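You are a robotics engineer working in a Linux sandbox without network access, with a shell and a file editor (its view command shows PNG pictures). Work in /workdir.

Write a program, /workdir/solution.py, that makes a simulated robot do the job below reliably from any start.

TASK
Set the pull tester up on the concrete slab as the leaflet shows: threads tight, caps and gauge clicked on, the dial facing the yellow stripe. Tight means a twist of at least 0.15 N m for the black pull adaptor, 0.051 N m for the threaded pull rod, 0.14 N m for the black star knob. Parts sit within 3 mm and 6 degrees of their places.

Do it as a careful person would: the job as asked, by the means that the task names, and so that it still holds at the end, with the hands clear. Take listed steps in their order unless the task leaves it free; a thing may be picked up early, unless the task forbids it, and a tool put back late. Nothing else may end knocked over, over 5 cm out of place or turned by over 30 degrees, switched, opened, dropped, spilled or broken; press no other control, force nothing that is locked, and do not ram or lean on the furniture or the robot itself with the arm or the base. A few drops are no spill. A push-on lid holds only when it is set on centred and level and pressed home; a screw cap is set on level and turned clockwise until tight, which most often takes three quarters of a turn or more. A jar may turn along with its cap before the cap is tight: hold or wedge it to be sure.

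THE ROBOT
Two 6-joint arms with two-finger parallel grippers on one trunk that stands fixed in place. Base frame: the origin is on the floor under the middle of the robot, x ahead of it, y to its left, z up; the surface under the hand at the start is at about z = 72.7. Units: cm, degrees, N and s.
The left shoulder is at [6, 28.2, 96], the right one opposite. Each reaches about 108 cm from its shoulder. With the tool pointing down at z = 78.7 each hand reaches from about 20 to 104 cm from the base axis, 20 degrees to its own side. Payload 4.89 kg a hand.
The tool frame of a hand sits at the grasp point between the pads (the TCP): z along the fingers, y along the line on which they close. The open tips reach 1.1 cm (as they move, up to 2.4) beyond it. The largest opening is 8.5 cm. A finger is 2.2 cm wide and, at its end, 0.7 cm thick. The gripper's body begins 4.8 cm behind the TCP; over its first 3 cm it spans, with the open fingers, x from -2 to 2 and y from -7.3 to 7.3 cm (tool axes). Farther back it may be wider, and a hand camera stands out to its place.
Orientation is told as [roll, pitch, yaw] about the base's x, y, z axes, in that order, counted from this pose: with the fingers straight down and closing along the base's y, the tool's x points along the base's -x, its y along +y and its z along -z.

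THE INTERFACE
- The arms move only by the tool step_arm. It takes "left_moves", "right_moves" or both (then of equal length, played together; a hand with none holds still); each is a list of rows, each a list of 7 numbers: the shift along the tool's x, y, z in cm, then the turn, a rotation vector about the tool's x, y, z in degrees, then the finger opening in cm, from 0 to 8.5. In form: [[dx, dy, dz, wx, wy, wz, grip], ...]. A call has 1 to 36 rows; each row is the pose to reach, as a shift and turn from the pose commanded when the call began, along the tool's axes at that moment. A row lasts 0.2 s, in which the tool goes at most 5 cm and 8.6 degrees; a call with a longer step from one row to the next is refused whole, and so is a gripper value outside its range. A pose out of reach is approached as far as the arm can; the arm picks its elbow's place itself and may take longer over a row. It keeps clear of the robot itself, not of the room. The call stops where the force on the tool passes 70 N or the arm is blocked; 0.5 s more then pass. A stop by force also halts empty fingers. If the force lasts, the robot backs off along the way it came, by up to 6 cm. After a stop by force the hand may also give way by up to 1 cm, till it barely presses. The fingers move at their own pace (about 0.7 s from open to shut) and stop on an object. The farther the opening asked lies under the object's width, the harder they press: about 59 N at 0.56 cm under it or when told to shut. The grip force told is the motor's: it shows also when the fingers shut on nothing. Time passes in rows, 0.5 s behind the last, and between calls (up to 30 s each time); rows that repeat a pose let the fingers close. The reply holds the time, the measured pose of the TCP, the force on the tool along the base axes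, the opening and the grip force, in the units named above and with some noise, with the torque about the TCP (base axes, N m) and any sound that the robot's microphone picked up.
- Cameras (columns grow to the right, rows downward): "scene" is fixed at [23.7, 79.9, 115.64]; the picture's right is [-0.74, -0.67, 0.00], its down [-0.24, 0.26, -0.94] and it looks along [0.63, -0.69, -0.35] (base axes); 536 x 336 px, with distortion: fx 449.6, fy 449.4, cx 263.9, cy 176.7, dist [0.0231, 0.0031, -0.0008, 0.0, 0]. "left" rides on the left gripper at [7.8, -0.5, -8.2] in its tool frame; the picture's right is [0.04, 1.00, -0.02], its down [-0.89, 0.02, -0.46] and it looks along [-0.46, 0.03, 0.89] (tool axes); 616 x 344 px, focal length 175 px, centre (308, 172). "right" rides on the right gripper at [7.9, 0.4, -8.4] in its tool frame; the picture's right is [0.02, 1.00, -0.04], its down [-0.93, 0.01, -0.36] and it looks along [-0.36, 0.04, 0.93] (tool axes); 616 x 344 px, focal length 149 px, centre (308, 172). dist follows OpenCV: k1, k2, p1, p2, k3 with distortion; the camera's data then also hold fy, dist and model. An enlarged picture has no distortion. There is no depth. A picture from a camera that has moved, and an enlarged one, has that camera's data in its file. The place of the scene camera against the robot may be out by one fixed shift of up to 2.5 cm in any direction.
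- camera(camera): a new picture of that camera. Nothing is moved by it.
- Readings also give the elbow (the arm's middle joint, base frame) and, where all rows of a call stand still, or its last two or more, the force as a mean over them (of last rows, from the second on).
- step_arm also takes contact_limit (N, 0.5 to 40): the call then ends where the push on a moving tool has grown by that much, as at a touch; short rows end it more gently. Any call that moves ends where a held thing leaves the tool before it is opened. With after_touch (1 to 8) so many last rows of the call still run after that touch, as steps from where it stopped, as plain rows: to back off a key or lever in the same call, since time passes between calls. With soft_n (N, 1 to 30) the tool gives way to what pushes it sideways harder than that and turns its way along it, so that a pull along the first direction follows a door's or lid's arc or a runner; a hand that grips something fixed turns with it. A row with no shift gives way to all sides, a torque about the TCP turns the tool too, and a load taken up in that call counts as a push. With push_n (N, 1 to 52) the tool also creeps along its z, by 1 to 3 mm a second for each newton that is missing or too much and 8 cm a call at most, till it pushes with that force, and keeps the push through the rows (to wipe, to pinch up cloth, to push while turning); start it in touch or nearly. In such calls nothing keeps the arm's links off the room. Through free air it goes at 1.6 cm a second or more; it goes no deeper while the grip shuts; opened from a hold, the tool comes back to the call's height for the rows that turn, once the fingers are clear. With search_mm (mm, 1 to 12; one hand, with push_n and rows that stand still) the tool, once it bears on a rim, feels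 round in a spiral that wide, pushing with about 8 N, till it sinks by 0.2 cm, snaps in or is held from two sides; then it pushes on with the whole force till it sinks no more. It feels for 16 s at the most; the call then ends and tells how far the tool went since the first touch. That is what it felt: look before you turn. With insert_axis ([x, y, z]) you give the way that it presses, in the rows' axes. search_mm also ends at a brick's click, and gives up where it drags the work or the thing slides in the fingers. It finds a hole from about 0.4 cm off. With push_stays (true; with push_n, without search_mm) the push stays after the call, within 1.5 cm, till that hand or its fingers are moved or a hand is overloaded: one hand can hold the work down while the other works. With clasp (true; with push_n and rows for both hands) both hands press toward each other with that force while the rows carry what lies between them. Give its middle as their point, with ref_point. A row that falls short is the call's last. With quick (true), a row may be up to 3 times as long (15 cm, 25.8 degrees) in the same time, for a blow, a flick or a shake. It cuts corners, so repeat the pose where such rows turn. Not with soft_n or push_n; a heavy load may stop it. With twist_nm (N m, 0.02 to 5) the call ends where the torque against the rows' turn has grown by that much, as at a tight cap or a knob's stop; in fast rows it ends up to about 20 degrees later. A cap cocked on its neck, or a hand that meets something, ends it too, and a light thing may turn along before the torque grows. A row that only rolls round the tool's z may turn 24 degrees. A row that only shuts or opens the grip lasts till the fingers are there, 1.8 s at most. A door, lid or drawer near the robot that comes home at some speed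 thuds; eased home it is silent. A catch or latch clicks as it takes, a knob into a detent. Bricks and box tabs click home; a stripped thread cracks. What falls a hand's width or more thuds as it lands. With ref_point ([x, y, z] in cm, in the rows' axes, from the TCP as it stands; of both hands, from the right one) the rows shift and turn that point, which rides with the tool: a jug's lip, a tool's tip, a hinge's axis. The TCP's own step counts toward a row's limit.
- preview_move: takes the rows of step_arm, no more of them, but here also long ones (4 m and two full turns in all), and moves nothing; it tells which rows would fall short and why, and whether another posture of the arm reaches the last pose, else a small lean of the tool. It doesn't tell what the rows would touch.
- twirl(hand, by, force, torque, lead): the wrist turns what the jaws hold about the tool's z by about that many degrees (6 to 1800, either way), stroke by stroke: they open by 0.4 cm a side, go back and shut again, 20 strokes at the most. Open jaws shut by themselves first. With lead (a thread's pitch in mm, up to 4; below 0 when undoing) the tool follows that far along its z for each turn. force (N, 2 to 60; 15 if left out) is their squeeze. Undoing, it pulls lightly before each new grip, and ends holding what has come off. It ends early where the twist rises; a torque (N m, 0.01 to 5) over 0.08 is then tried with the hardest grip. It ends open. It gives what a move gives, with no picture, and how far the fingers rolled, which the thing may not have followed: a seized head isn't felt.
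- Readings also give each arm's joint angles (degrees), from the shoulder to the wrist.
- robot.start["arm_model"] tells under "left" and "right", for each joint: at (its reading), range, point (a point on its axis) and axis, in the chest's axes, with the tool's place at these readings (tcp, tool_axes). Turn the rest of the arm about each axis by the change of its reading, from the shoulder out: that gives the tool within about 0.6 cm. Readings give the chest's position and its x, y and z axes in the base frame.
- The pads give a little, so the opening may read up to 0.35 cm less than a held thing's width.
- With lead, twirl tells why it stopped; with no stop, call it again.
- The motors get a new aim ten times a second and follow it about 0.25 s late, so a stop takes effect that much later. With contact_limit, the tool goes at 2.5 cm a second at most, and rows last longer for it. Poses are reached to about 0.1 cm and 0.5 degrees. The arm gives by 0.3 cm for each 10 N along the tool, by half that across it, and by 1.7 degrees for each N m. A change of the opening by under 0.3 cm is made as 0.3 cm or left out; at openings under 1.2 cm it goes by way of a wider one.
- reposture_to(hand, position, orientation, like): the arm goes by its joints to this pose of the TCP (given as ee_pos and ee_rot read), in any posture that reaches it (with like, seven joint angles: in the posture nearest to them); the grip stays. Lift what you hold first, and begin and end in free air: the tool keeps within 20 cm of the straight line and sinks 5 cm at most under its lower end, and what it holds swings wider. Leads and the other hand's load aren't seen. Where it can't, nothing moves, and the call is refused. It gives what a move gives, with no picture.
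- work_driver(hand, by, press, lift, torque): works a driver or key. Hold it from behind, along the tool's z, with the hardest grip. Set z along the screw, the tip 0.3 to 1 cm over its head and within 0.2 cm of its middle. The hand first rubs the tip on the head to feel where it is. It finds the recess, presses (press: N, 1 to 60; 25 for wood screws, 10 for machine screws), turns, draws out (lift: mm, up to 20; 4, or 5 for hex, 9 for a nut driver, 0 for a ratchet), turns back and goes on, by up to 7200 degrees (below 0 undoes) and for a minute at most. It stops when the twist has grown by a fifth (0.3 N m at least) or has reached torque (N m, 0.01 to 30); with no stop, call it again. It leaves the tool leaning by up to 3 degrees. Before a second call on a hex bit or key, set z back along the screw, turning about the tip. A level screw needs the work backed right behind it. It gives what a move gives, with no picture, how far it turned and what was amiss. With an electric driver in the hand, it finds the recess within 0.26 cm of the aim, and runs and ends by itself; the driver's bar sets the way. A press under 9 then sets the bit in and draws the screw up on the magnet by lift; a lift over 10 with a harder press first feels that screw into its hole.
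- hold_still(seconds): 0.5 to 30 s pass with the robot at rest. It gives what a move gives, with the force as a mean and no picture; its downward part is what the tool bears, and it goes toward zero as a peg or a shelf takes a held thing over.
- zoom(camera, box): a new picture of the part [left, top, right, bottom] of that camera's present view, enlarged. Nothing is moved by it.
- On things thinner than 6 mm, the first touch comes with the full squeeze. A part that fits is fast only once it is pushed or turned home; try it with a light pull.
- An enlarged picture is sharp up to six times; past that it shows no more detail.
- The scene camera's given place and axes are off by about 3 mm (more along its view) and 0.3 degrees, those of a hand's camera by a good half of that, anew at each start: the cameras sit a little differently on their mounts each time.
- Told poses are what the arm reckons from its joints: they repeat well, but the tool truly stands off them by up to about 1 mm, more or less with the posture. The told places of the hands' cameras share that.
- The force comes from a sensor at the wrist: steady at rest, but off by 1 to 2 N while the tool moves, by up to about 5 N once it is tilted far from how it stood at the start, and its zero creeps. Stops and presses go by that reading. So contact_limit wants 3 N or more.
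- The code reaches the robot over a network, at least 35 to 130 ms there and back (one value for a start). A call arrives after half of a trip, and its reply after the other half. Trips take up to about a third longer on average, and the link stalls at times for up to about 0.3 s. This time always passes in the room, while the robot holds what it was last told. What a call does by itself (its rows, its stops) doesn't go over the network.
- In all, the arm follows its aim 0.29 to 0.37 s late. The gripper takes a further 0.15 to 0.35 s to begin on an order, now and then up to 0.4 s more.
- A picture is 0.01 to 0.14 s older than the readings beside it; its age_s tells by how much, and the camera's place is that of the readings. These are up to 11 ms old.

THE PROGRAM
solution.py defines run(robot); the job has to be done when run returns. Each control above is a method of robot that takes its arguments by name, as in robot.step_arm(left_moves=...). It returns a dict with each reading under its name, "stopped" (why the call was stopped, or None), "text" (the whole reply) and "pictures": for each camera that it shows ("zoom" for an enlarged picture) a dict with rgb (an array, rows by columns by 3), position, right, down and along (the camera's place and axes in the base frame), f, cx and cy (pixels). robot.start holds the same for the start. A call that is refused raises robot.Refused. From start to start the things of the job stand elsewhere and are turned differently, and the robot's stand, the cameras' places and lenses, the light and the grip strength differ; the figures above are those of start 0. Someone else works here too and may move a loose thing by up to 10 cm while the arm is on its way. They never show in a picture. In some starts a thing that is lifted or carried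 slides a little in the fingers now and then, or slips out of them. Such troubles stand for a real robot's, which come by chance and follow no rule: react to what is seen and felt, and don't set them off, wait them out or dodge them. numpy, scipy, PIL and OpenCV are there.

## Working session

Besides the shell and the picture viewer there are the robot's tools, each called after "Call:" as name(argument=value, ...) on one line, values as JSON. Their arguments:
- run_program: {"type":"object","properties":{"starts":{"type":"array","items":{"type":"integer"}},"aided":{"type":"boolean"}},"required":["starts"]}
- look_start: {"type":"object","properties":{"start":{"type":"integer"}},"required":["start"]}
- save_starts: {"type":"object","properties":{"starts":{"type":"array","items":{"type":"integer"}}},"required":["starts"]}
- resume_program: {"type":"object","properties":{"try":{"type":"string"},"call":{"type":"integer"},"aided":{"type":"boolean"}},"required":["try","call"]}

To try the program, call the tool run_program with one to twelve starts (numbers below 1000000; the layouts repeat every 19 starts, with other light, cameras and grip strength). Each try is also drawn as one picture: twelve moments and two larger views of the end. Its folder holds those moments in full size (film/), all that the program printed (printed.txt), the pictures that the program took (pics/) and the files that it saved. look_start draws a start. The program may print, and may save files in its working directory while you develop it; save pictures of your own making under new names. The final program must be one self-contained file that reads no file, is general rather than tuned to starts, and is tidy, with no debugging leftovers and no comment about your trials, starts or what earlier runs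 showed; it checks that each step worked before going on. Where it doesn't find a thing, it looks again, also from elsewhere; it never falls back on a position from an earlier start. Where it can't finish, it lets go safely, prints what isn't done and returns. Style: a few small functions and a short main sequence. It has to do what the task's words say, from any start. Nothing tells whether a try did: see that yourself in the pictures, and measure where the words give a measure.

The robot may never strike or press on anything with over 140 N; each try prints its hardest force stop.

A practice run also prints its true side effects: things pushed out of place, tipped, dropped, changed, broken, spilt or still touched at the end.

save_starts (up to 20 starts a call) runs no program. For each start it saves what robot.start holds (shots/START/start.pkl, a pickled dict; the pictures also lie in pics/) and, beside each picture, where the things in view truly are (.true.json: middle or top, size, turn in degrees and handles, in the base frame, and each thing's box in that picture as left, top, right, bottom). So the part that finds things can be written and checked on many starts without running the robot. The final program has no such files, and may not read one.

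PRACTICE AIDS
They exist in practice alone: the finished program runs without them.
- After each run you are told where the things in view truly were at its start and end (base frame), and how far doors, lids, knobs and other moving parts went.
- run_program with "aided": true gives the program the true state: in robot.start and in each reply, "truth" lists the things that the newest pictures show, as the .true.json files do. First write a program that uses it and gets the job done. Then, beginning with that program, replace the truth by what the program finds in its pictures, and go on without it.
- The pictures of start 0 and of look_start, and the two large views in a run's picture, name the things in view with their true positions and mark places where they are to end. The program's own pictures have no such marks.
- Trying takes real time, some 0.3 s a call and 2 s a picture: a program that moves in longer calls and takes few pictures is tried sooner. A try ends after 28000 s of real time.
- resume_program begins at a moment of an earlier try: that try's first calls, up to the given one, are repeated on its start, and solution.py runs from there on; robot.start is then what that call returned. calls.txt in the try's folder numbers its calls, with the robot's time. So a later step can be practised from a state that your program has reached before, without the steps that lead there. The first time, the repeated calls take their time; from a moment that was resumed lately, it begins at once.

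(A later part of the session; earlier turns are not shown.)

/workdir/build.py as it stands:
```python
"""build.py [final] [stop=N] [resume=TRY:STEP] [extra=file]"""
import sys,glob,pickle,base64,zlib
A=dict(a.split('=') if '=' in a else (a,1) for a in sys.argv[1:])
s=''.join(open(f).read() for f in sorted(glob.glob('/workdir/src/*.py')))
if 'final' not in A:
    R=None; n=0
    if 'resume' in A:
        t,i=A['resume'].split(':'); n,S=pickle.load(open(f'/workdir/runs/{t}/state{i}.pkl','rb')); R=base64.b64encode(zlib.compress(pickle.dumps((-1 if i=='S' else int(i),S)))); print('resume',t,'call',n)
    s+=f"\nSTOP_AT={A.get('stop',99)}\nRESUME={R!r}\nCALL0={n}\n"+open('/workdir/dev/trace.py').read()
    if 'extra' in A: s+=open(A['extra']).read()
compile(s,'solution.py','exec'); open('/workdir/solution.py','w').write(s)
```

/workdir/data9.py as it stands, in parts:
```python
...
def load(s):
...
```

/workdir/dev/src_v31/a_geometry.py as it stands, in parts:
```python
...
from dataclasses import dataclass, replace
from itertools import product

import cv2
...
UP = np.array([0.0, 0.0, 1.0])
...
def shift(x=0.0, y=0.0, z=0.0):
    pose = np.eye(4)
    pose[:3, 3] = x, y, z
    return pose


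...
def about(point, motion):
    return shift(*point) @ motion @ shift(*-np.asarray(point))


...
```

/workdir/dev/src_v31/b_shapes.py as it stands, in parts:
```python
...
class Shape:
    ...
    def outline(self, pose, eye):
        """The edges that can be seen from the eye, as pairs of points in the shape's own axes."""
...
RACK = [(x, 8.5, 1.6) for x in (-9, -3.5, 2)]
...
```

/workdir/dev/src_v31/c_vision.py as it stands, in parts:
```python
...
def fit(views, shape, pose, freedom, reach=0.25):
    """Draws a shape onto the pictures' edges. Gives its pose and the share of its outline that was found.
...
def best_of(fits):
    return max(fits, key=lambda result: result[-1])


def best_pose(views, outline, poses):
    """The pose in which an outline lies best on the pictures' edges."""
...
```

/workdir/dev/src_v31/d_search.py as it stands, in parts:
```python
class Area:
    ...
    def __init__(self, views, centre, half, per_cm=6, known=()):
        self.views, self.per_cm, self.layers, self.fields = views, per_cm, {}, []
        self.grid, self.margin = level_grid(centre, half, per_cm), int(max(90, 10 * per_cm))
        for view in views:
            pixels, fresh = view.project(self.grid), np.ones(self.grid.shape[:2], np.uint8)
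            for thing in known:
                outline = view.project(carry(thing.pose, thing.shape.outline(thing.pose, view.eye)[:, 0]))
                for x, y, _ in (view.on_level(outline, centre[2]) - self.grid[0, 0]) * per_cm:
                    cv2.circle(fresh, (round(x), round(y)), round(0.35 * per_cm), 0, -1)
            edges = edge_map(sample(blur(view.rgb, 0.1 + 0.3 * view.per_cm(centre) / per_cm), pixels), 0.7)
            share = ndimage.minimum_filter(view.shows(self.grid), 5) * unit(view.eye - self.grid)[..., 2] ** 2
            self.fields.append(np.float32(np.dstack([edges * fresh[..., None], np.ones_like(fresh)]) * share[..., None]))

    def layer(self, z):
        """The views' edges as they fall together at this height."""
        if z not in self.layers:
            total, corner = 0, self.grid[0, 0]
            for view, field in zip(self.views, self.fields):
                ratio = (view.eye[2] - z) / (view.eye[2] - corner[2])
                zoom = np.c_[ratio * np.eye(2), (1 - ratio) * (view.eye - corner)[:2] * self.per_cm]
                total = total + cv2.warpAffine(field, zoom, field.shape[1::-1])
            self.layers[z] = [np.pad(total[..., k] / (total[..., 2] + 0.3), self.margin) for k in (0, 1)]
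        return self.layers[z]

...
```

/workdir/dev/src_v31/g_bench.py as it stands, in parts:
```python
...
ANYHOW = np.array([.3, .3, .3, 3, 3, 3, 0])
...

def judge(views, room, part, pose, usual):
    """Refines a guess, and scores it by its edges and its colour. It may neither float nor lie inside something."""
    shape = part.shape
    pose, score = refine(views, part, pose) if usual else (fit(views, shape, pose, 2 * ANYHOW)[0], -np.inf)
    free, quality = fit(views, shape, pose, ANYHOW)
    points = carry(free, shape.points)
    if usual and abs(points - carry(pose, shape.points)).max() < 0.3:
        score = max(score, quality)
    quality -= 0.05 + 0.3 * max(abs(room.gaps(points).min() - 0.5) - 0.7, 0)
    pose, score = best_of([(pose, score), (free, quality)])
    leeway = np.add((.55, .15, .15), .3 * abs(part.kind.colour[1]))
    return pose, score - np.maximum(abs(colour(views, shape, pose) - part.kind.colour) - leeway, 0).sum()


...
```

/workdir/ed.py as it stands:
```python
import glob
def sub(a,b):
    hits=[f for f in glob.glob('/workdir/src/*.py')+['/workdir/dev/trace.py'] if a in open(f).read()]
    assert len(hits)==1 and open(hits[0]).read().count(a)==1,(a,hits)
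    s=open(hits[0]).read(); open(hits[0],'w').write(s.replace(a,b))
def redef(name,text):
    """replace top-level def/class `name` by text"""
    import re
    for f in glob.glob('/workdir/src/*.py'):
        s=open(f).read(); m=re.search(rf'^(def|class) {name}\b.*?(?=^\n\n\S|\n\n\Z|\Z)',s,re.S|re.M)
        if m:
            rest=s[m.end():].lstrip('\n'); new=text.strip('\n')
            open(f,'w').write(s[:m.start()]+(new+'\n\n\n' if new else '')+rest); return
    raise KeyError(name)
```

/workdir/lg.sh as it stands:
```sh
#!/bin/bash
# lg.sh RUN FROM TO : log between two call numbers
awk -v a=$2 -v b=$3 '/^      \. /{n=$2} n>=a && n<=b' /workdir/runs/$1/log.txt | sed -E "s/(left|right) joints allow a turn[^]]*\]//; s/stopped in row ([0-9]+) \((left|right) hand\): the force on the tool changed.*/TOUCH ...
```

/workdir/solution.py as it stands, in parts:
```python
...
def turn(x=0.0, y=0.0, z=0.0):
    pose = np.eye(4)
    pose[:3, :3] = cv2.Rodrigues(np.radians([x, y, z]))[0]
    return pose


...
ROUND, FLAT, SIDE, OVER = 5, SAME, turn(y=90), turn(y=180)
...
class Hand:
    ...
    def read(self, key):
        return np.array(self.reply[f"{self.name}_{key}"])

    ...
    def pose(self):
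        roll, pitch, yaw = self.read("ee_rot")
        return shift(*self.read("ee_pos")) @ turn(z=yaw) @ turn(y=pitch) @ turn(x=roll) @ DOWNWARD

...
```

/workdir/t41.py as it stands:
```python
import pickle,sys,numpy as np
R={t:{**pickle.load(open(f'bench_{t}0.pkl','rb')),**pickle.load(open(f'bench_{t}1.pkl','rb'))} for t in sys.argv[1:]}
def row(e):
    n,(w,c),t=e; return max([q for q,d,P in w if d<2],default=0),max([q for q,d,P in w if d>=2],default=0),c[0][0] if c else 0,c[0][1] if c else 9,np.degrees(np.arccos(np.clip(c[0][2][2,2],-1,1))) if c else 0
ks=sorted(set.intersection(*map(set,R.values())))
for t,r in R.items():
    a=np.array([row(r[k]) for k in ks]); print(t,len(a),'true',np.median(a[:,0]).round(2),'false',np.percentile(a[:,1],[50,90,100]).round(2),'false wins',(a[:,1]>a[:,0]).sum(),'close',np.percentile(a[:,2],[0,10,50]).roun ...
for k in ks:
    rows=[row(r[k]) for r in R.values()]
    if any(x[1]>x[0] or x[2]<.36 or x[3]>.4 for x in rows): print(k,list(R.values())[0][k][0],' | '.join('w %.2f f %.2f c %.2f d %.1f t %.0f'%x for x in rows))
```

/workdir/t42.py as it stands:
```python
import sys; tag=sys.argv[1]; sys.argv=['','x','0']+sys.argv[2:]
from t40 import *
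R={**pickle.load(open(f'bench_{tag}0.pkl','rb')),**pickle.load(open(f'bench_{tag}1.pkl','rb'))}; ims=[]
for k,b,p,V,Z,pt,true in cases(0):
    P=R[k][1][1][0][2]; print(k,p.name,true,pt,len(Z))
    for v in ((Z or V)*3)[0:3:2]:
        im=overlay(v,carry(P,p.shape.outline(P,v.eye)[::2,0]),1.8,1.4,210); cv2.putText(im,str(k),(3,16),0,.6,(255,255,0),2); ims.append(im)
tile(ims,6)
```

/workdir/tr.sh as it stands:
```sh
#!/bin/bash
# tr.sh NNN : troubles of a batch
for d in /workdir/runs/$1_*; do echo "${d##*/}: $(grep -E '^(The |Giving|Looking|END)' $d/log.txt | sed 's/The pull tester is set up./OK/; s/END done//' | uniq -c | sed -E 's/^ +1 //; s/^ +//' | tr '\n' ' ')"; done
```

```bash
cd /workdir; ./tr.sh 031; ls -la runs/031_start58; cat runs/031_start58/printed.txt | tail; tail -5 runs/031_start58/calls.txt; tail -8 runs/031_start58/log.txt | cut -c1-200; cat /tmp/b0.txt /tmp/b1.txt; dmesg 2>/dev/null | tail -5; free -m; cat /sys/fs/cgroup/memory.events /sys/fs/cgroup/memory.peak /sys/fs/cgroup/memory.max 2>/dev/null
```

```text
031_start44: The foot plate: it doesn't lie as it did. The adaptor: it slipped out of the fingers. The load cell: it slipped out of the fingers. OK  
031_start57: OK  
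031_start58: 
031_start59: The pull rod: it slipped out of the fingers. The star knob: it doesn't lie as it did. OK  
031_start60: The adaptor: it doesn't lie as it did. OK  
031_start61: OK  
031_start62: The gauge: it slipped out of the fingers. OK  
031_start63: The adaptor: it slipped out of the fingers. The gauge: it slipped out of the fingers. OK  
031_start64: The foot plate: it doesn't sit in its place. OK  
031_start65: The star knob: it slipped out of the fingers. OK  
total 1672
drwxr-xr-x   4 agent agent    4096 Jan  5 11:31 .
drwxr-xr-x 136 agent agent    4096 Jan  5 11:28 ..
-rw-r--r--   1 agent agent    2030 Jan  1  1970 calls.txt
drwxr-xr-x   2 agent agent    4096 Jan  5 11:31 film
-rw-r--r--   1 agent agent 1598844 Jan  1  1970 film.png
-rw-r--r--   1 agent agent    8192 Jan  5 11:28 log.txt
drwxr-xr-x   2 agent agent    4096 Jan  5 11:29 pics
-rw-r--r--   1 agent agent       0 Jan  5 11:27 printed.txt
-rw-r--r--   1 agent agent   79567 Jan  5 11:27 solution.py
109 141.3 s step_arm
110 142.4 s step_arm
111 142.5 s zoom
112 144.2 s step_arm
113 144.3 s zoom
      . 60 83.3 l  [50.31, -3.17, 87.77] [0.0, 0.1, 0.1] F [0.2, -0.1, -0.6] T 0.0 g 0.0 54.4 left joints allow a turn about the tool's z of: [200.0, -140.0]
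      . 61 87.2 l  [56.34, -11.13, 85.36] [0.4, -0.1, -115.2] F [0.1, 0.2, 0.2] T 0.01 g 8.53 0.1 left joints allow a turn about the tool's z of: [90.0, -250.0]
      . 63 90.6 l  [57.68, -8.4, 85.33] [0.2, -0.2, -25.1] F [0.1, 0.1, 0.3] T 0.01 g 8.53 0.0 left joints allow a turn about the tool's z of: [180.0, -160.0]
      . 65 95.0 l  [57.12, -6.47, 85.31] [-0.2, -0.1, 105.2] F [0.4, 0.1, 0.3] T 0.01 g 8.53 0.0 left joints allow a turn about the tool's z of: [310.0, -30.0]
      . 67 97.5 l  [63.31, -2.75, 87.33] [-0.1, 0.2, 44.9] F [0.0, 0.1, 0.0] T 0.01 g 8.53 0.1 left joints allow a turn about the tool's z of: [240.0, -100.0]
      . 69 100.1 l  [66.34, -10.72, 92.28] [0.0, 0.2, -15.0] F [0.3, 0.9, 0.0] T 0.0 g 8.53 0.0 left joints allow a turn about the tool's z of: [190.0, -150.0]
  measure_slab [71 t=100 cpu=0.7] left [57.65 -8.34 78.33] yaw -61.5 tilt 0.0 size 0.9500 mount [ 0.35 -0.07 -0.03] [-0.19 -0.06  0.12] true []
      . 72 102.6 l  [66.3, -10.77, 107.02] 
               total        used        free      shared  buff/cache   available
Mem:            3983         844        2627          13         758        3139
Swap:              0           0           0
```

```bash
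cd /workdir && ls -la --time-style=full-iso runs/031_*/printed.txt | cut -c24-; ls -la --time-style=full-iso runs/031_start58/pics | tail -1
```

```text
t 0 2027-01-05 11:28:00.400707572 +0000 runs/031_start44/printed.txt
t 0 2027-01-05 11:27:43.303861081 +0000 runs/031_start57/printed.txt
t 0 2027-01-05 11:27:38.061287004 +0000 runs/031_start58/printed.txt
t 0 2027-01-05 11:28:37.178504940 +0000 runs/031_start59/printed.txt
t 0 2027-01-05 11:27:39.109809341 +0000 runs/031_start60/printed.txt
t 0 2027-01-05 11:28:15.429165917 +0000 runs/031_start61/printed.txt
t 0 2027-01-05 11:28:19.271159238 +0000 runs/031_start62/printed.txt
t 0 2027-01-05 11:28:16.956216656 +0000 runs/031_start63/printed.txt
t 0 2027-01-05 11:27:39.482005699 +0000 runs/031_start64/printed.txt
t 0 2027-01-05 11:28:49.985244337 +0000 runs/031_start65/printed.txt
-rw-r--r-- 1 agent agent 235622 1970-01-01 00:00:00.000000000 +0000 135_zoom.png
```

```bash
cd /workdir; ps aux | grep -c "t40.py"; ps aux | grep "t40.py\|t6.py" | cut -c1-60,130-; grep -n "slopes" src/*.py; ls -la bench_exp* bench_v31*; cat /tmp/b0.txt /tmp/b1.txt; ./lg.sh 031_start64 113 150 170 | grep -v "matches.*px6" | head -60
```

```text
3
agent    12962 15.3  6.7 674932 273624 ?       Rl   11:27   v/bin/python3.13 t40.py exp 0
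agent    13420 97.4  6.8 681336 280284 ?       Rl   12:03   v/bin/python3.13 t40.py exp 1
agent    13461  0.0  0.0   4328  2688 ?        S    12:08   
src/c_vision.py:11:def slopes(rgb):
src/c_vision.py:18:    du, dv = slopes(rgb)
src/c_vision.py:45:        self.slopes = slopes(self.rgb)
src/c_vision.py:76:    du, dv = (sample(slope, probes) for slope in view.slopes)
-rw-r--r-- 1 agent agent 163017 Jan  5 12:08 bench_exp0.pkl
-rw-r--r-- 1 agent agent 107071 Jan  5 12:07 bench_exp1.pkl
-rw-r--r-- 1 agent agent 760662 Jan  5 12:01 bench_v310.pkl
-rw-r--r-- 1 agent agent 754832 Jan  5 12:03 bench_v311.pkl
114 168.8 r  [47.37,-7.97,110.0] [-0.2,-0.1,-0.1] F [0.0,0.0,-0.4] T 0.0 g 8.49 0.1 
115 170.8 r  [37.0,-29.0,110.0] [0.2,0.1,0.4] F [0.6,0.1,-0.6] T -0.01 g 8.49 0.0 
116 173.5 l  [67.27,7.07,109.96] [0.2,0.2,-0.2] F [-1.3,-0.2,1.6] T -0.01 g 8.53 0.1 
117 175.6 l  [67.37,7.06,86.14] [0.1,0.1,-0.2] F [-0.6,-0.6,1.6] T 0.01 g 8.53 0.1 
  follow_slab [118 t=176 cpu=0.0] left q 0.49 moved [-0.03 -0.02] -0.06 err []
119 178.2 l  [43.0,30.38,86.09] [-0.2,0.0,59.6] F [-0.7,-0.3,1.9] T 0.0 g 7.04 0.1 
120 179.4 l  [42.97,30.48,77.08] [-0.1,0.0,59.5] F [-0.2,0.2,1.1] T 0.01 g 7.04 0.0 
  inspect [121 t=179 cpu=0.1] foot plate q [0.72 0.74 0.72] [42.95 30.49 72.47] yaw 59.4 tilt 0.0 
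122 180.7 l  [42.99,30.49,77.1] [-0.1,0.0,59.5] F [-0.3,-0.4,1.1] T 0.01 g 7.04 0.0 
123 182.9 l {'contact_limit': 6} [42.97,30.47,74.62] [-0.1,0.0,59.5] F [-0.3,-0.6,2.1] T 0.0 g 7.04 0.1 
124 185.0 l  [42.95,30.48,74.63] [-0.1,-0.1,59.5] F [-0.3,1.8,1.9] T -0.05 g 5.42 91.6 
126 186.8 l  [42.92,30.46,77.18] [0.2,0.4,59.0] F [-0.8,-0.7,-1.8] T 0.0 g 5.42 91.2 
127 188.2 l  [42.91,30.47,86.27] [0.2,0.4,59.0] F [-1.2,0.0,-1.4] T 0.0 g 5.42 91.8 
128 192.5 l  [63.27,7.11,86.26] [0.0,-0.1,-75.4] F [-1.1,0.1,-1.5] T -0.01 g 5.42 91.6 
129 193.6 l  [63.28,7.08,84.25] [0.0,-0.1,-75.4] F [-0.1,0.0,-1.0] T 0.02 g 5.42 91.5 
  sight_load [130 t=194 cpu=0.7] foot plate q [0.76 0.83 0.83]  [0. 0. 0.] [ 0. -0. -0.] 
131 195.6 l  [63.34,7.07,82.76] [0.0,-0.1,-75.4] F [-0.3,-0.5,-1.0] T 0.01 g 5.42 91.7 
132 197.4 l {'contact_limit': 3.5} [63.32,7.15,82.15] [0.0,-0.1,-75.4] F [-0.4,-0.6,-2.1] T -0.02 g 5.42 91.7  TOUCH
133 199.1 l {'contact_limit': 3.5} [63.33,7.17,81.41] [0.0,0.0,-75.4] F [-0.1,0.4,-1.6] T 0.02 g 5.42 91.9  TOUCH
134 200.1 l {'contact_limit': 3.5} [63.31,7.17,81.42] [0.0,0.0,-75.4] F [-0.2,0.0,-1.6] T -0.01 g 5.42 91.5  TOUCH
135 208.1 l {'push_n': 8,'search_mm': 4} [62.87,6.89,80.63] [0.2,-0.2,-75.1] F [0.4,0.0,-1.3] T 0.0 g 5.42 91.9  the left tool went since the first touch: [-0.49,-0.27,-0
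136 209.2 l  [62.89,6.9,80.74] [0.3,-0.2,-75.1] F [0.7,-0.6,-1.4] T 0.01 g 5.42 91.7 
137 210.3 l {'contact_limit': 3.5} [62.87,6.88,80.63] [0.3,-0.2,-75.1] F [-0.1,-0.3,-1.2] T 0.0 g 5.42 91.4  TOUCH
  lower [137 t=210 cpu=0.0] True off [-0.44 -0.25 -0.03]
138 212.0 l  [62.86,6.88,80.63] [0.3,-0.2,-75.1] F [-0.2,-0.1,1.6] T 0.0 g 7.04 0.0 
139 213.3 l  [62.88,6.88,83.25] [0.3,-0.2,-75.1] F [0.1,0.2,0.9] T -0.01 g 7.04 0.1 
  follow_slab [140 t=213 cpu=0.1] left q 0.38 moved [ 0.01 -0.04] 0.07 err []
  confirm !! it doesn't sit in its place [141] fits [0.18 0.18 0.14]
The foot plate: it doesn't sit in its place.
142 215.0 l  [62.88,6.88,83.23] [0.3,-0.2,-75.1] F [-0.4,-0.1,0.7] T -0.01 g 8.53 0.1 
143 216.4 l  [62.96,6.86,87.21] [0.3,-0.2,-75.1] F [0.2,0.0,1.3] T 0.01 g 8.53 0.1 
144 218.3 l  [62.97,6.9,106.97] [0.3,-0.2,-75.1] F [-0.5,-0.7,0.9] T 0.02 g 8.53 0.0 
145 221.2 l  [54.0,0.03,107.04] [-0.1,0.0,0.0] F [-0.4,-0.2,1.0] T 0.01 g 8.53 0.0 
147 222.9 l  [70.04,0.08,107.0] [-0.1,0.1,-0.1] F [-0.3,-0.6,1.7] T 0.01 g 8.53 0.0 
148 224.0 l  [70.0,0.07,107.03] [-0.1,0.1,-0.1] F [-0.3,-0.9,1.6] T 0.0 g 8.53 0.1 
150 225.7 l  [69.95,14.06,107.02] [-0.1,0.1,-0.1] F [0.2,-0.4,1.5] T 0.0 g 8.53 0.1 
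```

```bash
cd /workdir && python3 - <<'E'
from ed import *
sub("from itertools import product\n","from functools import lru_cache\nfrom itertools import product\n")
sub("""        self.slopes = slopes(self.rgb)

""","""
    @lru_cache(maxsize=6)
    def slopes(self):
        return slopes(self.rgb)

""")
sub("for slope in view.slopes)","for slope in view.slopes())")
sub("self.fields.append(np.float32(np.dstack([edges * fresh[..., None], np.ones_like(fresh)]) * share[..., None]))","self.fields.append(np.float16(np.dstack([edges * (fresh * share)[..., None], share])))")
sub("cv2.warpAffine(field, zoom, field.shape[1::-1])","cv2.warpAffine(np.float32(field), zoom, field.shape[1::-1])")
E
python3 t45.py | tr '\n' ';'; python3 t41.py old new v31 | cut -c1-150 | head -40
```

```text
start 105 MB 0.5;views 117 MB 0.7;surr 212 MB 4.1;area 267 MB 5.6;bridge 0.74 267 MB 12.8;foot plate 0.72 275 MB 17.0;pull rod 0.60 276 MB 18.0;load cell 0.71 301 MB 22.8;leg 0.65 301 MB 23.7;leg 0.53 301 MB 24.3;gauge 0.46 317 MB 28.4;star knob 0.65 328 MB 29.8;adaptor 0.49 328 MB 30.8;ball cage 0.61 328 MB 31.6;washer 0.83 328 MB 32.0;washer 0.82 328 MB 32.2;cap 0.73 328 MB 33.2;cap 0.61 328 MB 34.0;old 131 true 0.61 false [0.27 0.39 0.83] false wins 11 close [-4.03  0.39  0.62] off 9 time 13.4
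new 131 true 0.61 false [0.26 0.37 0.84] false wins 11 close [-4.03  0.37  0.63] off 11 time 15.7
v31 131 true 0.61 false [0.26 0.37 0.84] false wins 10 close [-4.03  0.41  0.63] off 10 time 32.3
8 load cell w 0.61 f 0.26 c 0.54 d 0.2 t 0 | w -0.02 f 0.26 c 0.13 d 2.2 t 43 | w 0.53 f 0.26 c 0.45 d 0.2 t 0
18 bridge w 0.00 f 0.36 c 0.79 d 0.2 t 180 | w 0.00 f 0.36 c 0.81 d 0.2 t 180 | w 0.00 f 0.36 c 0.81 d 0.2 t 180
21 load cell w 0.33 f 0.18 c 0.31 d 0.1 t 27 | w 0.37 f 0.18 c 0.31 d 0.1 t 27 | w 0.37 f 0.18 c 0.31 d 0.1 t 27
23 ball cage w 0.35 f 0.37 c 0.55 d 0.1 t 35 | w 0.35 f 0.37 c 0.55 d 0.1 t 35 | w 0.35 f 0.37 c 0.55 d 0.1 t 35
24 washer w 0.68 f 0.43 c 0.71 d 0.7 t 2 | w 0.68 f 0.43 c 0.71 d 0.7 t 2 | w 0.68 f 0.43 c 0.71 d 0.7 t 2
66 leg w 0.00 f 0.24 c 0.57 d 0.1 t 100 | w 0.00 f 0.26 c 0.57 d 0.1 t 100 | w 0.00 f 0.26 c 0.57 d 0.1 t 100
86 washer w 0.51 f 0.82 c 0.63 d 0.2 t 26 | w 0.51 f 0.83 c 0.63 d 0.2 t 26 | w 0.51 f 0.83 c 0.63 d 0.2 t 26
88 gauge w 0.38 f 0.25 c 0.22 d 2.2 t 90 | w 0.33 f 0.25 c 0.09 d 1.5 t 16 | w 0.38 f 0.25 c 0.17 d 1.4 t 145
106 leg w 0.34 f 0.28 c 0.23 d 0.5 t 90 | w 0.35 f 0.18 c 0.26 d 0.5 t 92 | w 0.35 f 0.18 c 0.26 d 0.5 t 92
107 leg w 0.38 f 0.16 c 0.25 d 0.3 t 90 | w 0.38 f 0.18 c 0.32 d 0.5 t 90 | w 0.38 f 0.18 c 0.32 d 0.5 t 90
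109 cap w 0.44 f 0.32 c 0.28 d 0.3 t 118 | w 0.44 f 0.32 c 0.28 d 0.3 t 118 | w 0.44 f 0.32 c 0.28 d 0.3 t 118
116 pull rod w 0.00 f 0.23 c 0.52 d 0.2 t 92 | w 0.00 f 0.23 c 0.52 d 0.2 t 92 | w 0.00 f 0.23 c 0.52 d 0.2 t 92
117 leg w 0.00 f 0.18 c -4.03 d 7.1 t 29 | w 0.00 f 0.18 c -4.03 d 7.1 t 29 | w 0.00 f 0.18 c -4.03 d 7.1 t 29
121 cap w 0.00 f 0.69 c -0.25 d 3.6 t 180 | w 0.00 f 0.72 c -0.24 d 3.6 t 180 | w 0.00 f 0.72 c -0.24 d 3.6 t 180
122 load cell w 0.67 f 0.30 c 0.64 d 1.3 t 0 | w 0.67 f 0.30 c 0.64 d 1.3 t 0 | w 0.67 f 0.30 c 0.64 d 1.3 t 0
123 washer w 0.24 f 0.83 c 0.18 d 0.2 t 0 | w 0.24 f 0.84 c 0.18 d 0.2 t 0 | w 0.24 f 0.84 c 0.18 d 0.2 t 0
125 washer w 0.26 f 0.79 c 0.24 d 13.1 t 0 | w 0.26 f 0.84 c 0.24 d 13.1 t 0 | w 0.26 f 0.84 c 0.24 d 13.1 t 0
126 star knob w 0.00 f 0.30 c -0.17 d 1.3 t 0 | w 0.00 f 0.30 c -0.17 d 1.3 t 0 | w 0.00 f 0.30 c -0.17 d 1.3 t 0
128 leg w 0.37 f 0.29 c 0.25 d 0.2 t 90 | w 0.36 f 0.08 c 0.33 d 0.2 t 90 | w 0.36 f 0.12 c 0.33 d 0.2 t 90
129 pull rod w 0.24 f 0.43 c 0.25 d 2.0 t 92 | w 0.25 f 0.24 c 0.25 d 1.1 t 92 | w 0.25 f 0.24 c 0.25 d 1.1 t 92
```

```bash
cd /workdir; ps aux | grep "t40.py\|t6.py" | grep -v grep | cut -c1-20,130-; ls -la bench_exp*; diff -r dev/src_v31 src
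```

```text
agent    12962 22.5 v/bin/python3.13 t40.py exp 0
agent    13420 94.3 v/bin/python3.13 t40.py exp 1
-rw-r--r-- 1 agent agent 263502 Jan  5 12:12 bench_exp0.pkl
-rw-r--r-- 1 agent agent 220750 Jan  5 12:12 bench_exp1.pkl
diff -r dev/src_v31/a_geometry.py src/a_geometry.py
4a5
> from functools import lru_cache
diff -r dev/src_v31/c_vision.py src/c_vision.py
45c45,48
<         self.slopes = slopes(self.rgb)
---
> 
>     @lru_cache(maxsize=6)
>     def slopes(self):
>         return slopes(self.rgb)
76c79
<     du, dv = (sample(slope, probes) for slope in view.slopes)
---
>     du, dv = (sample(slope, probes) for slope in view.slopes())
diff -r dev/src_v31/d_search.py src/d_search.py
15c15
<             self.fields.append(np.float32(np.dstack([edges * fresh[..., None], np.ones_like(fresh)]) * share[..., None]))
---
>             self.fields.append(np.float16(np.dstack([edges * (fresh * share)[..., None], share])))
24c24
<                 total = total + cv2.warpAffine(field, zoom, field.shape[1::-1])
---
>                 total = total + cv2.warpAffine(np.float32(field), zoom, field.shape[1::-1])
```

```bash
cd /workdir && python3 build.py final && awk 'length>120{print FILENAME": "FNR": "length": "$0}' src/*.py; python3 -m pyflakes solution.py 2>&1 | head; python3 - <<'E'
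import ast,re,collections
s=open('/workdir/solution.py').read(); t=ast.parse(s)
names=collections.Counter(re.findall(r'\b\w+\b',s))
for n in ast.walk(t):
    if isinstance(n,(ast.FunctionDef,ast.ClassDef)) and names[n.name]<2: print('unused def',n.name)
    if isinstance(n,ast.FunctionDef):
        st={x.id for x in ast.walk(n) if isinstance(x,ast.Name) and isinstance(x.ctx,ast.Store)}|{a.arg for a in n.args.args}
        ld={x.id for x in ast.walk(n) if isinstance(x,ast.Name) and isinstance(x.ctx,ast.Load)}
        if st-ld-{'_','self'}: print('unused in',n.name,st-ld-{'_','self'})
        if n.end_lineno-n.lineno>24: print('long',n.name,n.end_lineno-n.lineno+1)
    if isinstance(n,ast.Attribute) and isinstance(n.ctx,ast.Store) and len(re.findall(r'\.'+n.attr+r'\b',s))<2: print('attr',n.attr)
for n in t.body:
    if isinstance(n,ast.Assign):
        for x in ast.walk(n.targets[0]):
            if isinstance(x,ast.Name) and names[x.id]<2: print('unused const',x.id)
E
sleep 500
```

```text
src/b_shapes.py: 135: 122:     "star knob": Kind(KNOB, BLACK, 60, [across(4.75, 2.3, yaw=30)], [FLAT, turn(y=52), SIDE, OVER], 1.5, 1.9, twist=0.32),
src/g_bench.py: 63: 121:     """Takes a hand to a pose in free air, once the other hand is out of its way. The fingers move after it has risen."""
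src/g_bench.py: 89: 121:         xs, ys = bench.slab.pose[0, 3] + np.array([-16, -2, 12, 26]), bench.slab.pose[1, 3] + np.array([30, 8, -15, -38])
python3.13: No module named pyflakes
long choose 32
unused def run
```

```bash
cd /workdir; python3 - <<'E'
from ed import *
sub("[FLAT, turn(y=52), SIDE, OVER], 1.5, 1.9, twist=0.32),","[FLAT, turn(y=52), SIDE, OVER],\n                      1.5, 1.9, twist=0.32),")
sub('"""Takes a hand to a pose in free air, once the other hand is out of its way. The fingers move after it has risen."""','"""Takes a hand to a pose in free air, once the other hand is away. The fingers move after it has risen."""')
sub("        xs, ys = bench.slab.pose[0, 3] + np.array([-16, -2, 12, 26]), bench.slab.pose[1, 3] + np.array([30, 8, -15, -38])","        xs, ys = bench.slab.pose[:2, 3:] + [(-16, -2, 12, 26), (30, 8, -15, -38)]")
E
python3 build.py final; awk 'length>120' solution.py | wc -l; ls -la bench_exp*; sleep 520; ls -la bench_exp*
```

```text
0
-rw-r--r-- 1 agent agent 760662 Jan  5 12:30 bench_exp0.pkl
-rw-r--r-- 1 agent agent 754832 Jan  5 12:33 bench_exp1.pkl
-rw-r--r-- 1 agent agent 760662 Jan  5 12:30 bench_exp0.pkl
-rw-r--r-- 1 agent agent 754832 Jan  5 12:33 bench_exp1.pkl
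```

```bash
cd /workdir && python3 t41.py v31 exp | grep -v "washer\|cap\|cell\|knob\|cage\|bridge" | cut -c1-150; python3 - <<'E'
import pickle,numpy as np
R={t:{**pickle.load(open(f'bench_{t}0.pkl','rb')),**pickle.load(open(f'bench_{t}1.pkl','rb'))} for t in ('v31','exp')}
for k in sorted(R['exp']):
    if R['exp'][k][0] in('leg','pull rod'):
        a,b=(R[t][k][1][1][0] for t in R)
        if abs(a[0]-b[0])>.015 or abs(a[1]-b[1])>.1: print(k,R['exp'][k][0],'%.2f d %.2f -> %.2f d %.2f'%(a[0],a[1],b[0],b[1]),'axis dot %.2f'%(a[2][:3,2]@b[2][:3,2]))
E
grep -c relay /tmp/t6.txt; grep "FAIL\|EARLY\|missing\|^--" /tmp/t6.txt | tr '\n' ' ' | sed -E 's/\[[^]]*\] yaw -?[0-9]+ tilt 0//g'; grep relay /tmp/t6.txt | awk '{print $2}' | sort | uniq -c
```

```text
v31 131 true 0.61 false [0.26 0.37 0.84] false wins 10 close [-4.03  0.41  0.63] off 10 time 32.3
exp 131 true 0.61 false [0.26 0.37 0.84] false wins 10 close [-3.95  0.41  0.63] off 9 time 26.0
66 leg w 0.00 f 0.26 c 0.57 d 0.1 t 100 | w 0.00 f 0.27 c 0.57 d 0.1 t 100
88 gauge w 0.38 f 0.25 c 0.17 d 1.4 t 145 | w 0.38 f 0.25 c 0.17 d 1.4 t 145
106 leg w 0.35 f 0.18 c 0.26 d 0.5 t 92 | w 0.35 f 0.18 c 0.26 d 0.5 t 92
107 leg w 0.38 f 0.18 c 0.32 d 0.5 t 90 | w 0.38 f 0.18 c 0.32 d 0.5 t 90
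116 pull rod w 0.00 f 0.23 c 0.52 d 0.2 t 92 | w 0.00 f 0.24 c 0.52 d 0.2 t 92
117 leg w 0.00 f 0.18 c -4.03 d 7.1 t 29 | w 0.00 f 0.21 c -3.95 d 7.5 t 28
128 leg w 0.36 f 0.12 c 0.33 d 0.2 t 90 | w 0.53 f 0.13 c 0.41 d 0.2 t 89
129 pull rod w 0.25 f 0.24 c 0.25 d 1.1 t 92 | w 0.25 f 0.24 c 0.29 d 0.1 t 91
3 leg 0.52 d 0.06 -> 0.54 d 0.06 axis dot 1.00
39 leg 0.59 d 0.16 -> 0.61 d 0.16 axis dot 1.00
117 leg -4.03 d 7.10 -> -3.95 d 7.52 axis dot 1.00
128 leg 0.33 d 0.18 -> 0.41 d 0.18 axis dot 1.00
129 pull rod 0.25 d 1.14 -> 0.29 d 0.09 axis dot -1.00
12
-- 0    EARLY -- 1  -- 2  -- 3  -- 4  -- 5    missing cap -- 6  -- 7  -- 8  -- 9  -- 10  -- 11  -- 12  -- 13  -- 14  -- 15  -- 16  -- 17  -- 18        2 cap
     10 gauge
```

```bash
cd /workdir && sed -i 's/\[0:3:2\]/[0:4]/; s/tile(ims,6)/tile(ims,4)/; s/1.8,1.4,210/1.3,1.4,260/; s/\[::2,0\]/[::4,0]/' t42.py && python3 t42.py exp 106 107 128 129
```

```text
106 leg [ 62.1 -12.9  75.8] [70.98 -9.13] 4
107 leg [53.7 -8.7 75. ] [66.8 -2.7] 4
128 leg [ 55.4 -22.7  74.8] (62, -24) 4
129 pull rod [45.5 11.6 80. ] (47, 6) 4
```

View /workdir/v1.jpg

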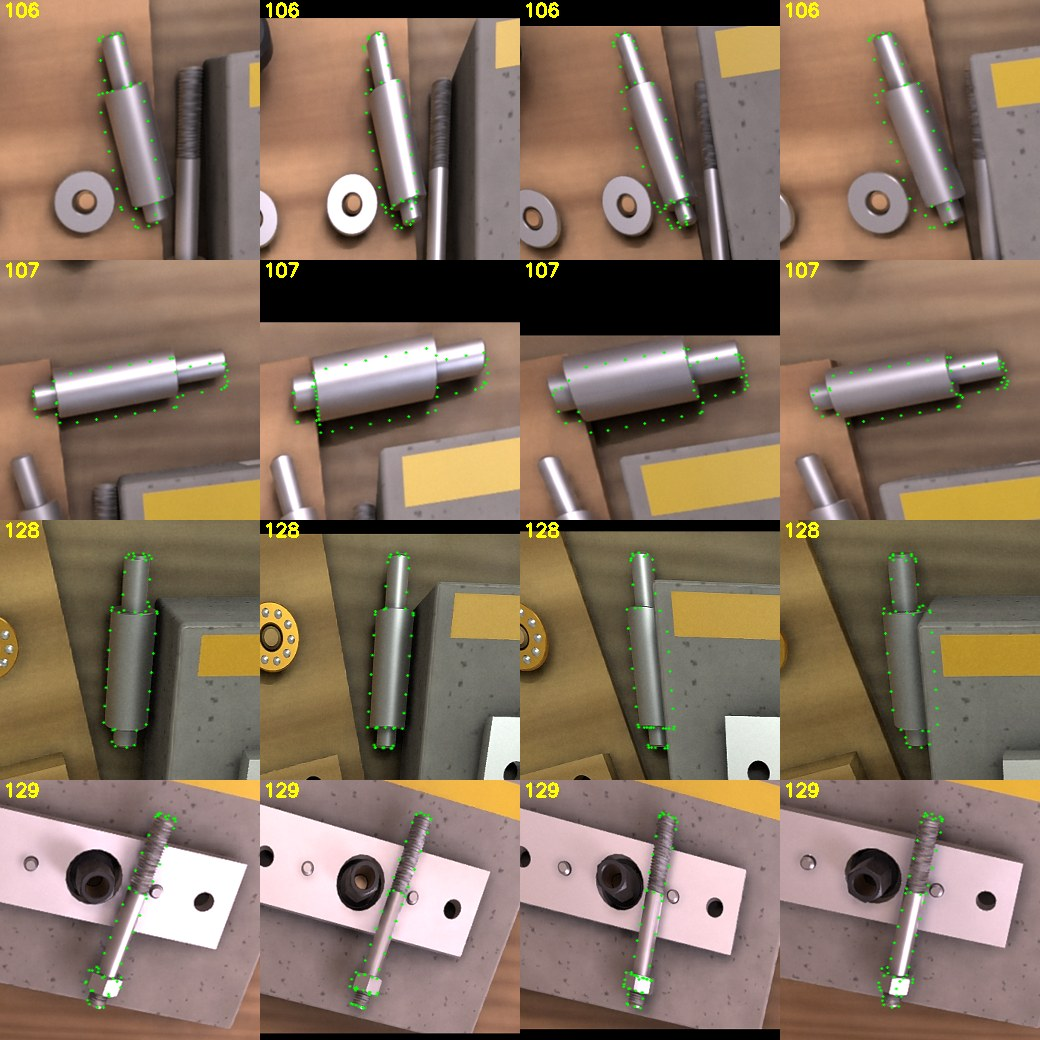

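```bash
cd /workdir && python3 - <<'E'
from ed import *
sub("""    free, quality = fit(views, shape, pose, ANYHOW)
""","""    free, quality = fit(views, shape, pose, ANYHOW)
    if part.kind.holders is RACK and quality > 0.2:
        free, quality = best_of([(free, quality), *bar_fits(views, shape, free)])
""")
sub("""def judge(""",'''def bar_fits(views, shape, pose):
    """Other fits of a round bar: along it, end for end, and to either side, since gleam and shadow look like edges."""
    slides = [pose @ about(shape.middle, turn(x=flip)) @ shift(z=along)
              for flip, along in product((0, 180), np.linspace(-2, 2, 33))]
    for aside in np.outer((-.45, 0, .45), np.cross(UP, pose[:3, 2])):
        start = best_pose(views, shape.outline(pose, pose[:3, 3] + 99 * UP), shift(*aside) @ slides)
        yield fit(views, shape, start, ANYHOW, reach=0.15)


def judge(''')
E
cp bench_exp0.pkl bench_x0.pkl; (python3 t40.py x 0 106 128 116 3 & python3 t40.py x 1 107 129 66 39; wait); python3 - <<'E'
import pickle,numpy as np
R={t:{**pickle.load(open(f'/workdir/bench_{t}0.pkl','rb')),**pickle.load(open(f'/workdir/bench_{t}1.pkl','rb'))} for t in ('exp','x')}
for k in sorted(R['x']):
    a,b=(R[t][k][1][1][0] for t in R); w=R['x'][k][1][0][0]
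    print(k,R['x'][k][0],'%.2f d %.2f -> %.2f d %.2f'%(a[0],a[1],b[0],b[1]),'axis dot %.2f'%(a[2][:3,2]@b[2][:3,2]),'wide %.2f %.1f'%w[:2],round(R['x'][k][2]))
E
```

```text
3 leg 0.54 d 0.06 -> 0.54 d 0.06 axis dot 1.00 wide 0.53 0.1 37
39 leg 0.61 d 0.16 -> 0.61 d 0.16 axis dot 1.00 wide 0.60 0.2 26
66 leg 0.57 d 0.12 -> 0.57 d 0.12 axis dot 1.00 wide 0.27 17.1 28
106 leg 0.26 d 0.47 -> 0.37 d 0.03 axis dot 1.00 wide 0.35 0.4 33
107 leg 0.32 d 0.49 -> 0.38 d 0.04 axis dot 1.00 wide 0.38 0.6 29
116 pull rod 0.52 d 0.19 -> 0.52 d 0.19 axis dot 1.00 wide 0.28 6.2 34
128 leg 0.41 d 0.18 -> 0.40 d 0.15 axis dot 1.00 wide 0.53 0.2 33
129 pull rod 0.29 d 0.09 -> 0.30 d 0.12 axis dot 1.00 wide 0.25 1.0 49
```

```bash
cd /workdir && grep -h -A1 "inspect !!" runs/02[4-9]*/log.txt runs/03*/log.txt | grep -v "^--" | paste - - | sed -E 's/.*fits//; s/: it.*//' | sort | uniq | awk '{printf "%s; ", $0}' | tr -s ' \t' ' '; echo; echo; grep -h "  inspect \[" runs/02[4-9]*/log.txt runs/03*/log.txt | sed -E 's/.*\] ([a-z ]+) q \[([0-9.]+) +([0-9.]+) .*tilt ([0-9.]+) (err|$).*/\3 \1 \4/' | sort -n | head -24 | tr '\n' ';'
```

```text
 [0.01 0.02 0.01] The cap; [0.02 0.02 0.01] The cap; [0.02 0.02 0.02] The adaptor; [0.02 0.02 0.02] The gauge; [0.03 0.03 0.03] The cap; [0.03 0.03 0.04] The adaptor; [0.04 0.04 0.03] The cap; [0.04 0.04 0.04] The adaptor; [0.04 0.04 0.05] The cap; [0.04 0.04 0.05] The gauge; [0.04 0.06 0.07] The gauge; [0.05 0.05 0.04] The star knob; [0.06 0.07 0.05] The bridge; [0.07 0.07 0.08] The bridge; [0.08 0.08 0.1 ] The load cell; [0.09 0.1 0.1 ] The bridge; [0.12 0.13 0.1 ] The load cell; [0.12 0.13 0.12] The foot plate; [0.12 0.13 0.13] The foot plate; [0.14 0.15 0.11] The star knob; [0.16 0.2 0.17] The bridge; [0.19 0.24 0.2 ] The leg; [0.19 0.25 0.23] The leg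; [0.21 0.25 0.22] The leg; [0.21 0.27 0.23] The leg; [0.21 0.27 0.25] The leg; [0.23 0.25 0.23] The leg; [0.23 0.26 0.23] The leg; [0.26 0.27 0.26] The leg; [0.26 0.28 0.16] The gauge; [0.26 0.29 0.16] The gauge; [0.27 0.28 0.18] The gauge; [0.27 0.3 0.07] The gauge; [0.47 0.49 0.66] The load cell; [0.48 0.48 0.66] The load cell; [0.48 0.49 0.65] The load cell; [0.48 0.49 0.66] The load cell; 

0.37 leg 90.0;0.4 pull rod 92.1;0.41 bridge 4.9;0.41 leg 90.0;0.41 pull rod 0.0;0.41 pull rod 92.1;0.41 pull rod 93.6;0.42 pull rod 92.8;0.43 gauge 90.0;0.43 gauge 90.0;0.43 gauge 90.0;0.44 gauge 90.0;0.44 pull rod 0.0;0.45 gauge 90.0;0.45 gauge 90.0;0.45 pull rod 0.0;0.47 pull rod 97.5;0.49 pull rod 0.0;0.49 pull rod 0.0;0.49 pull rod 98.2;0.49 pull rod 98.2;0.5 pull rod 0.0;0.5 pull rod 0.0;0.5 pull rod 0.0;
```

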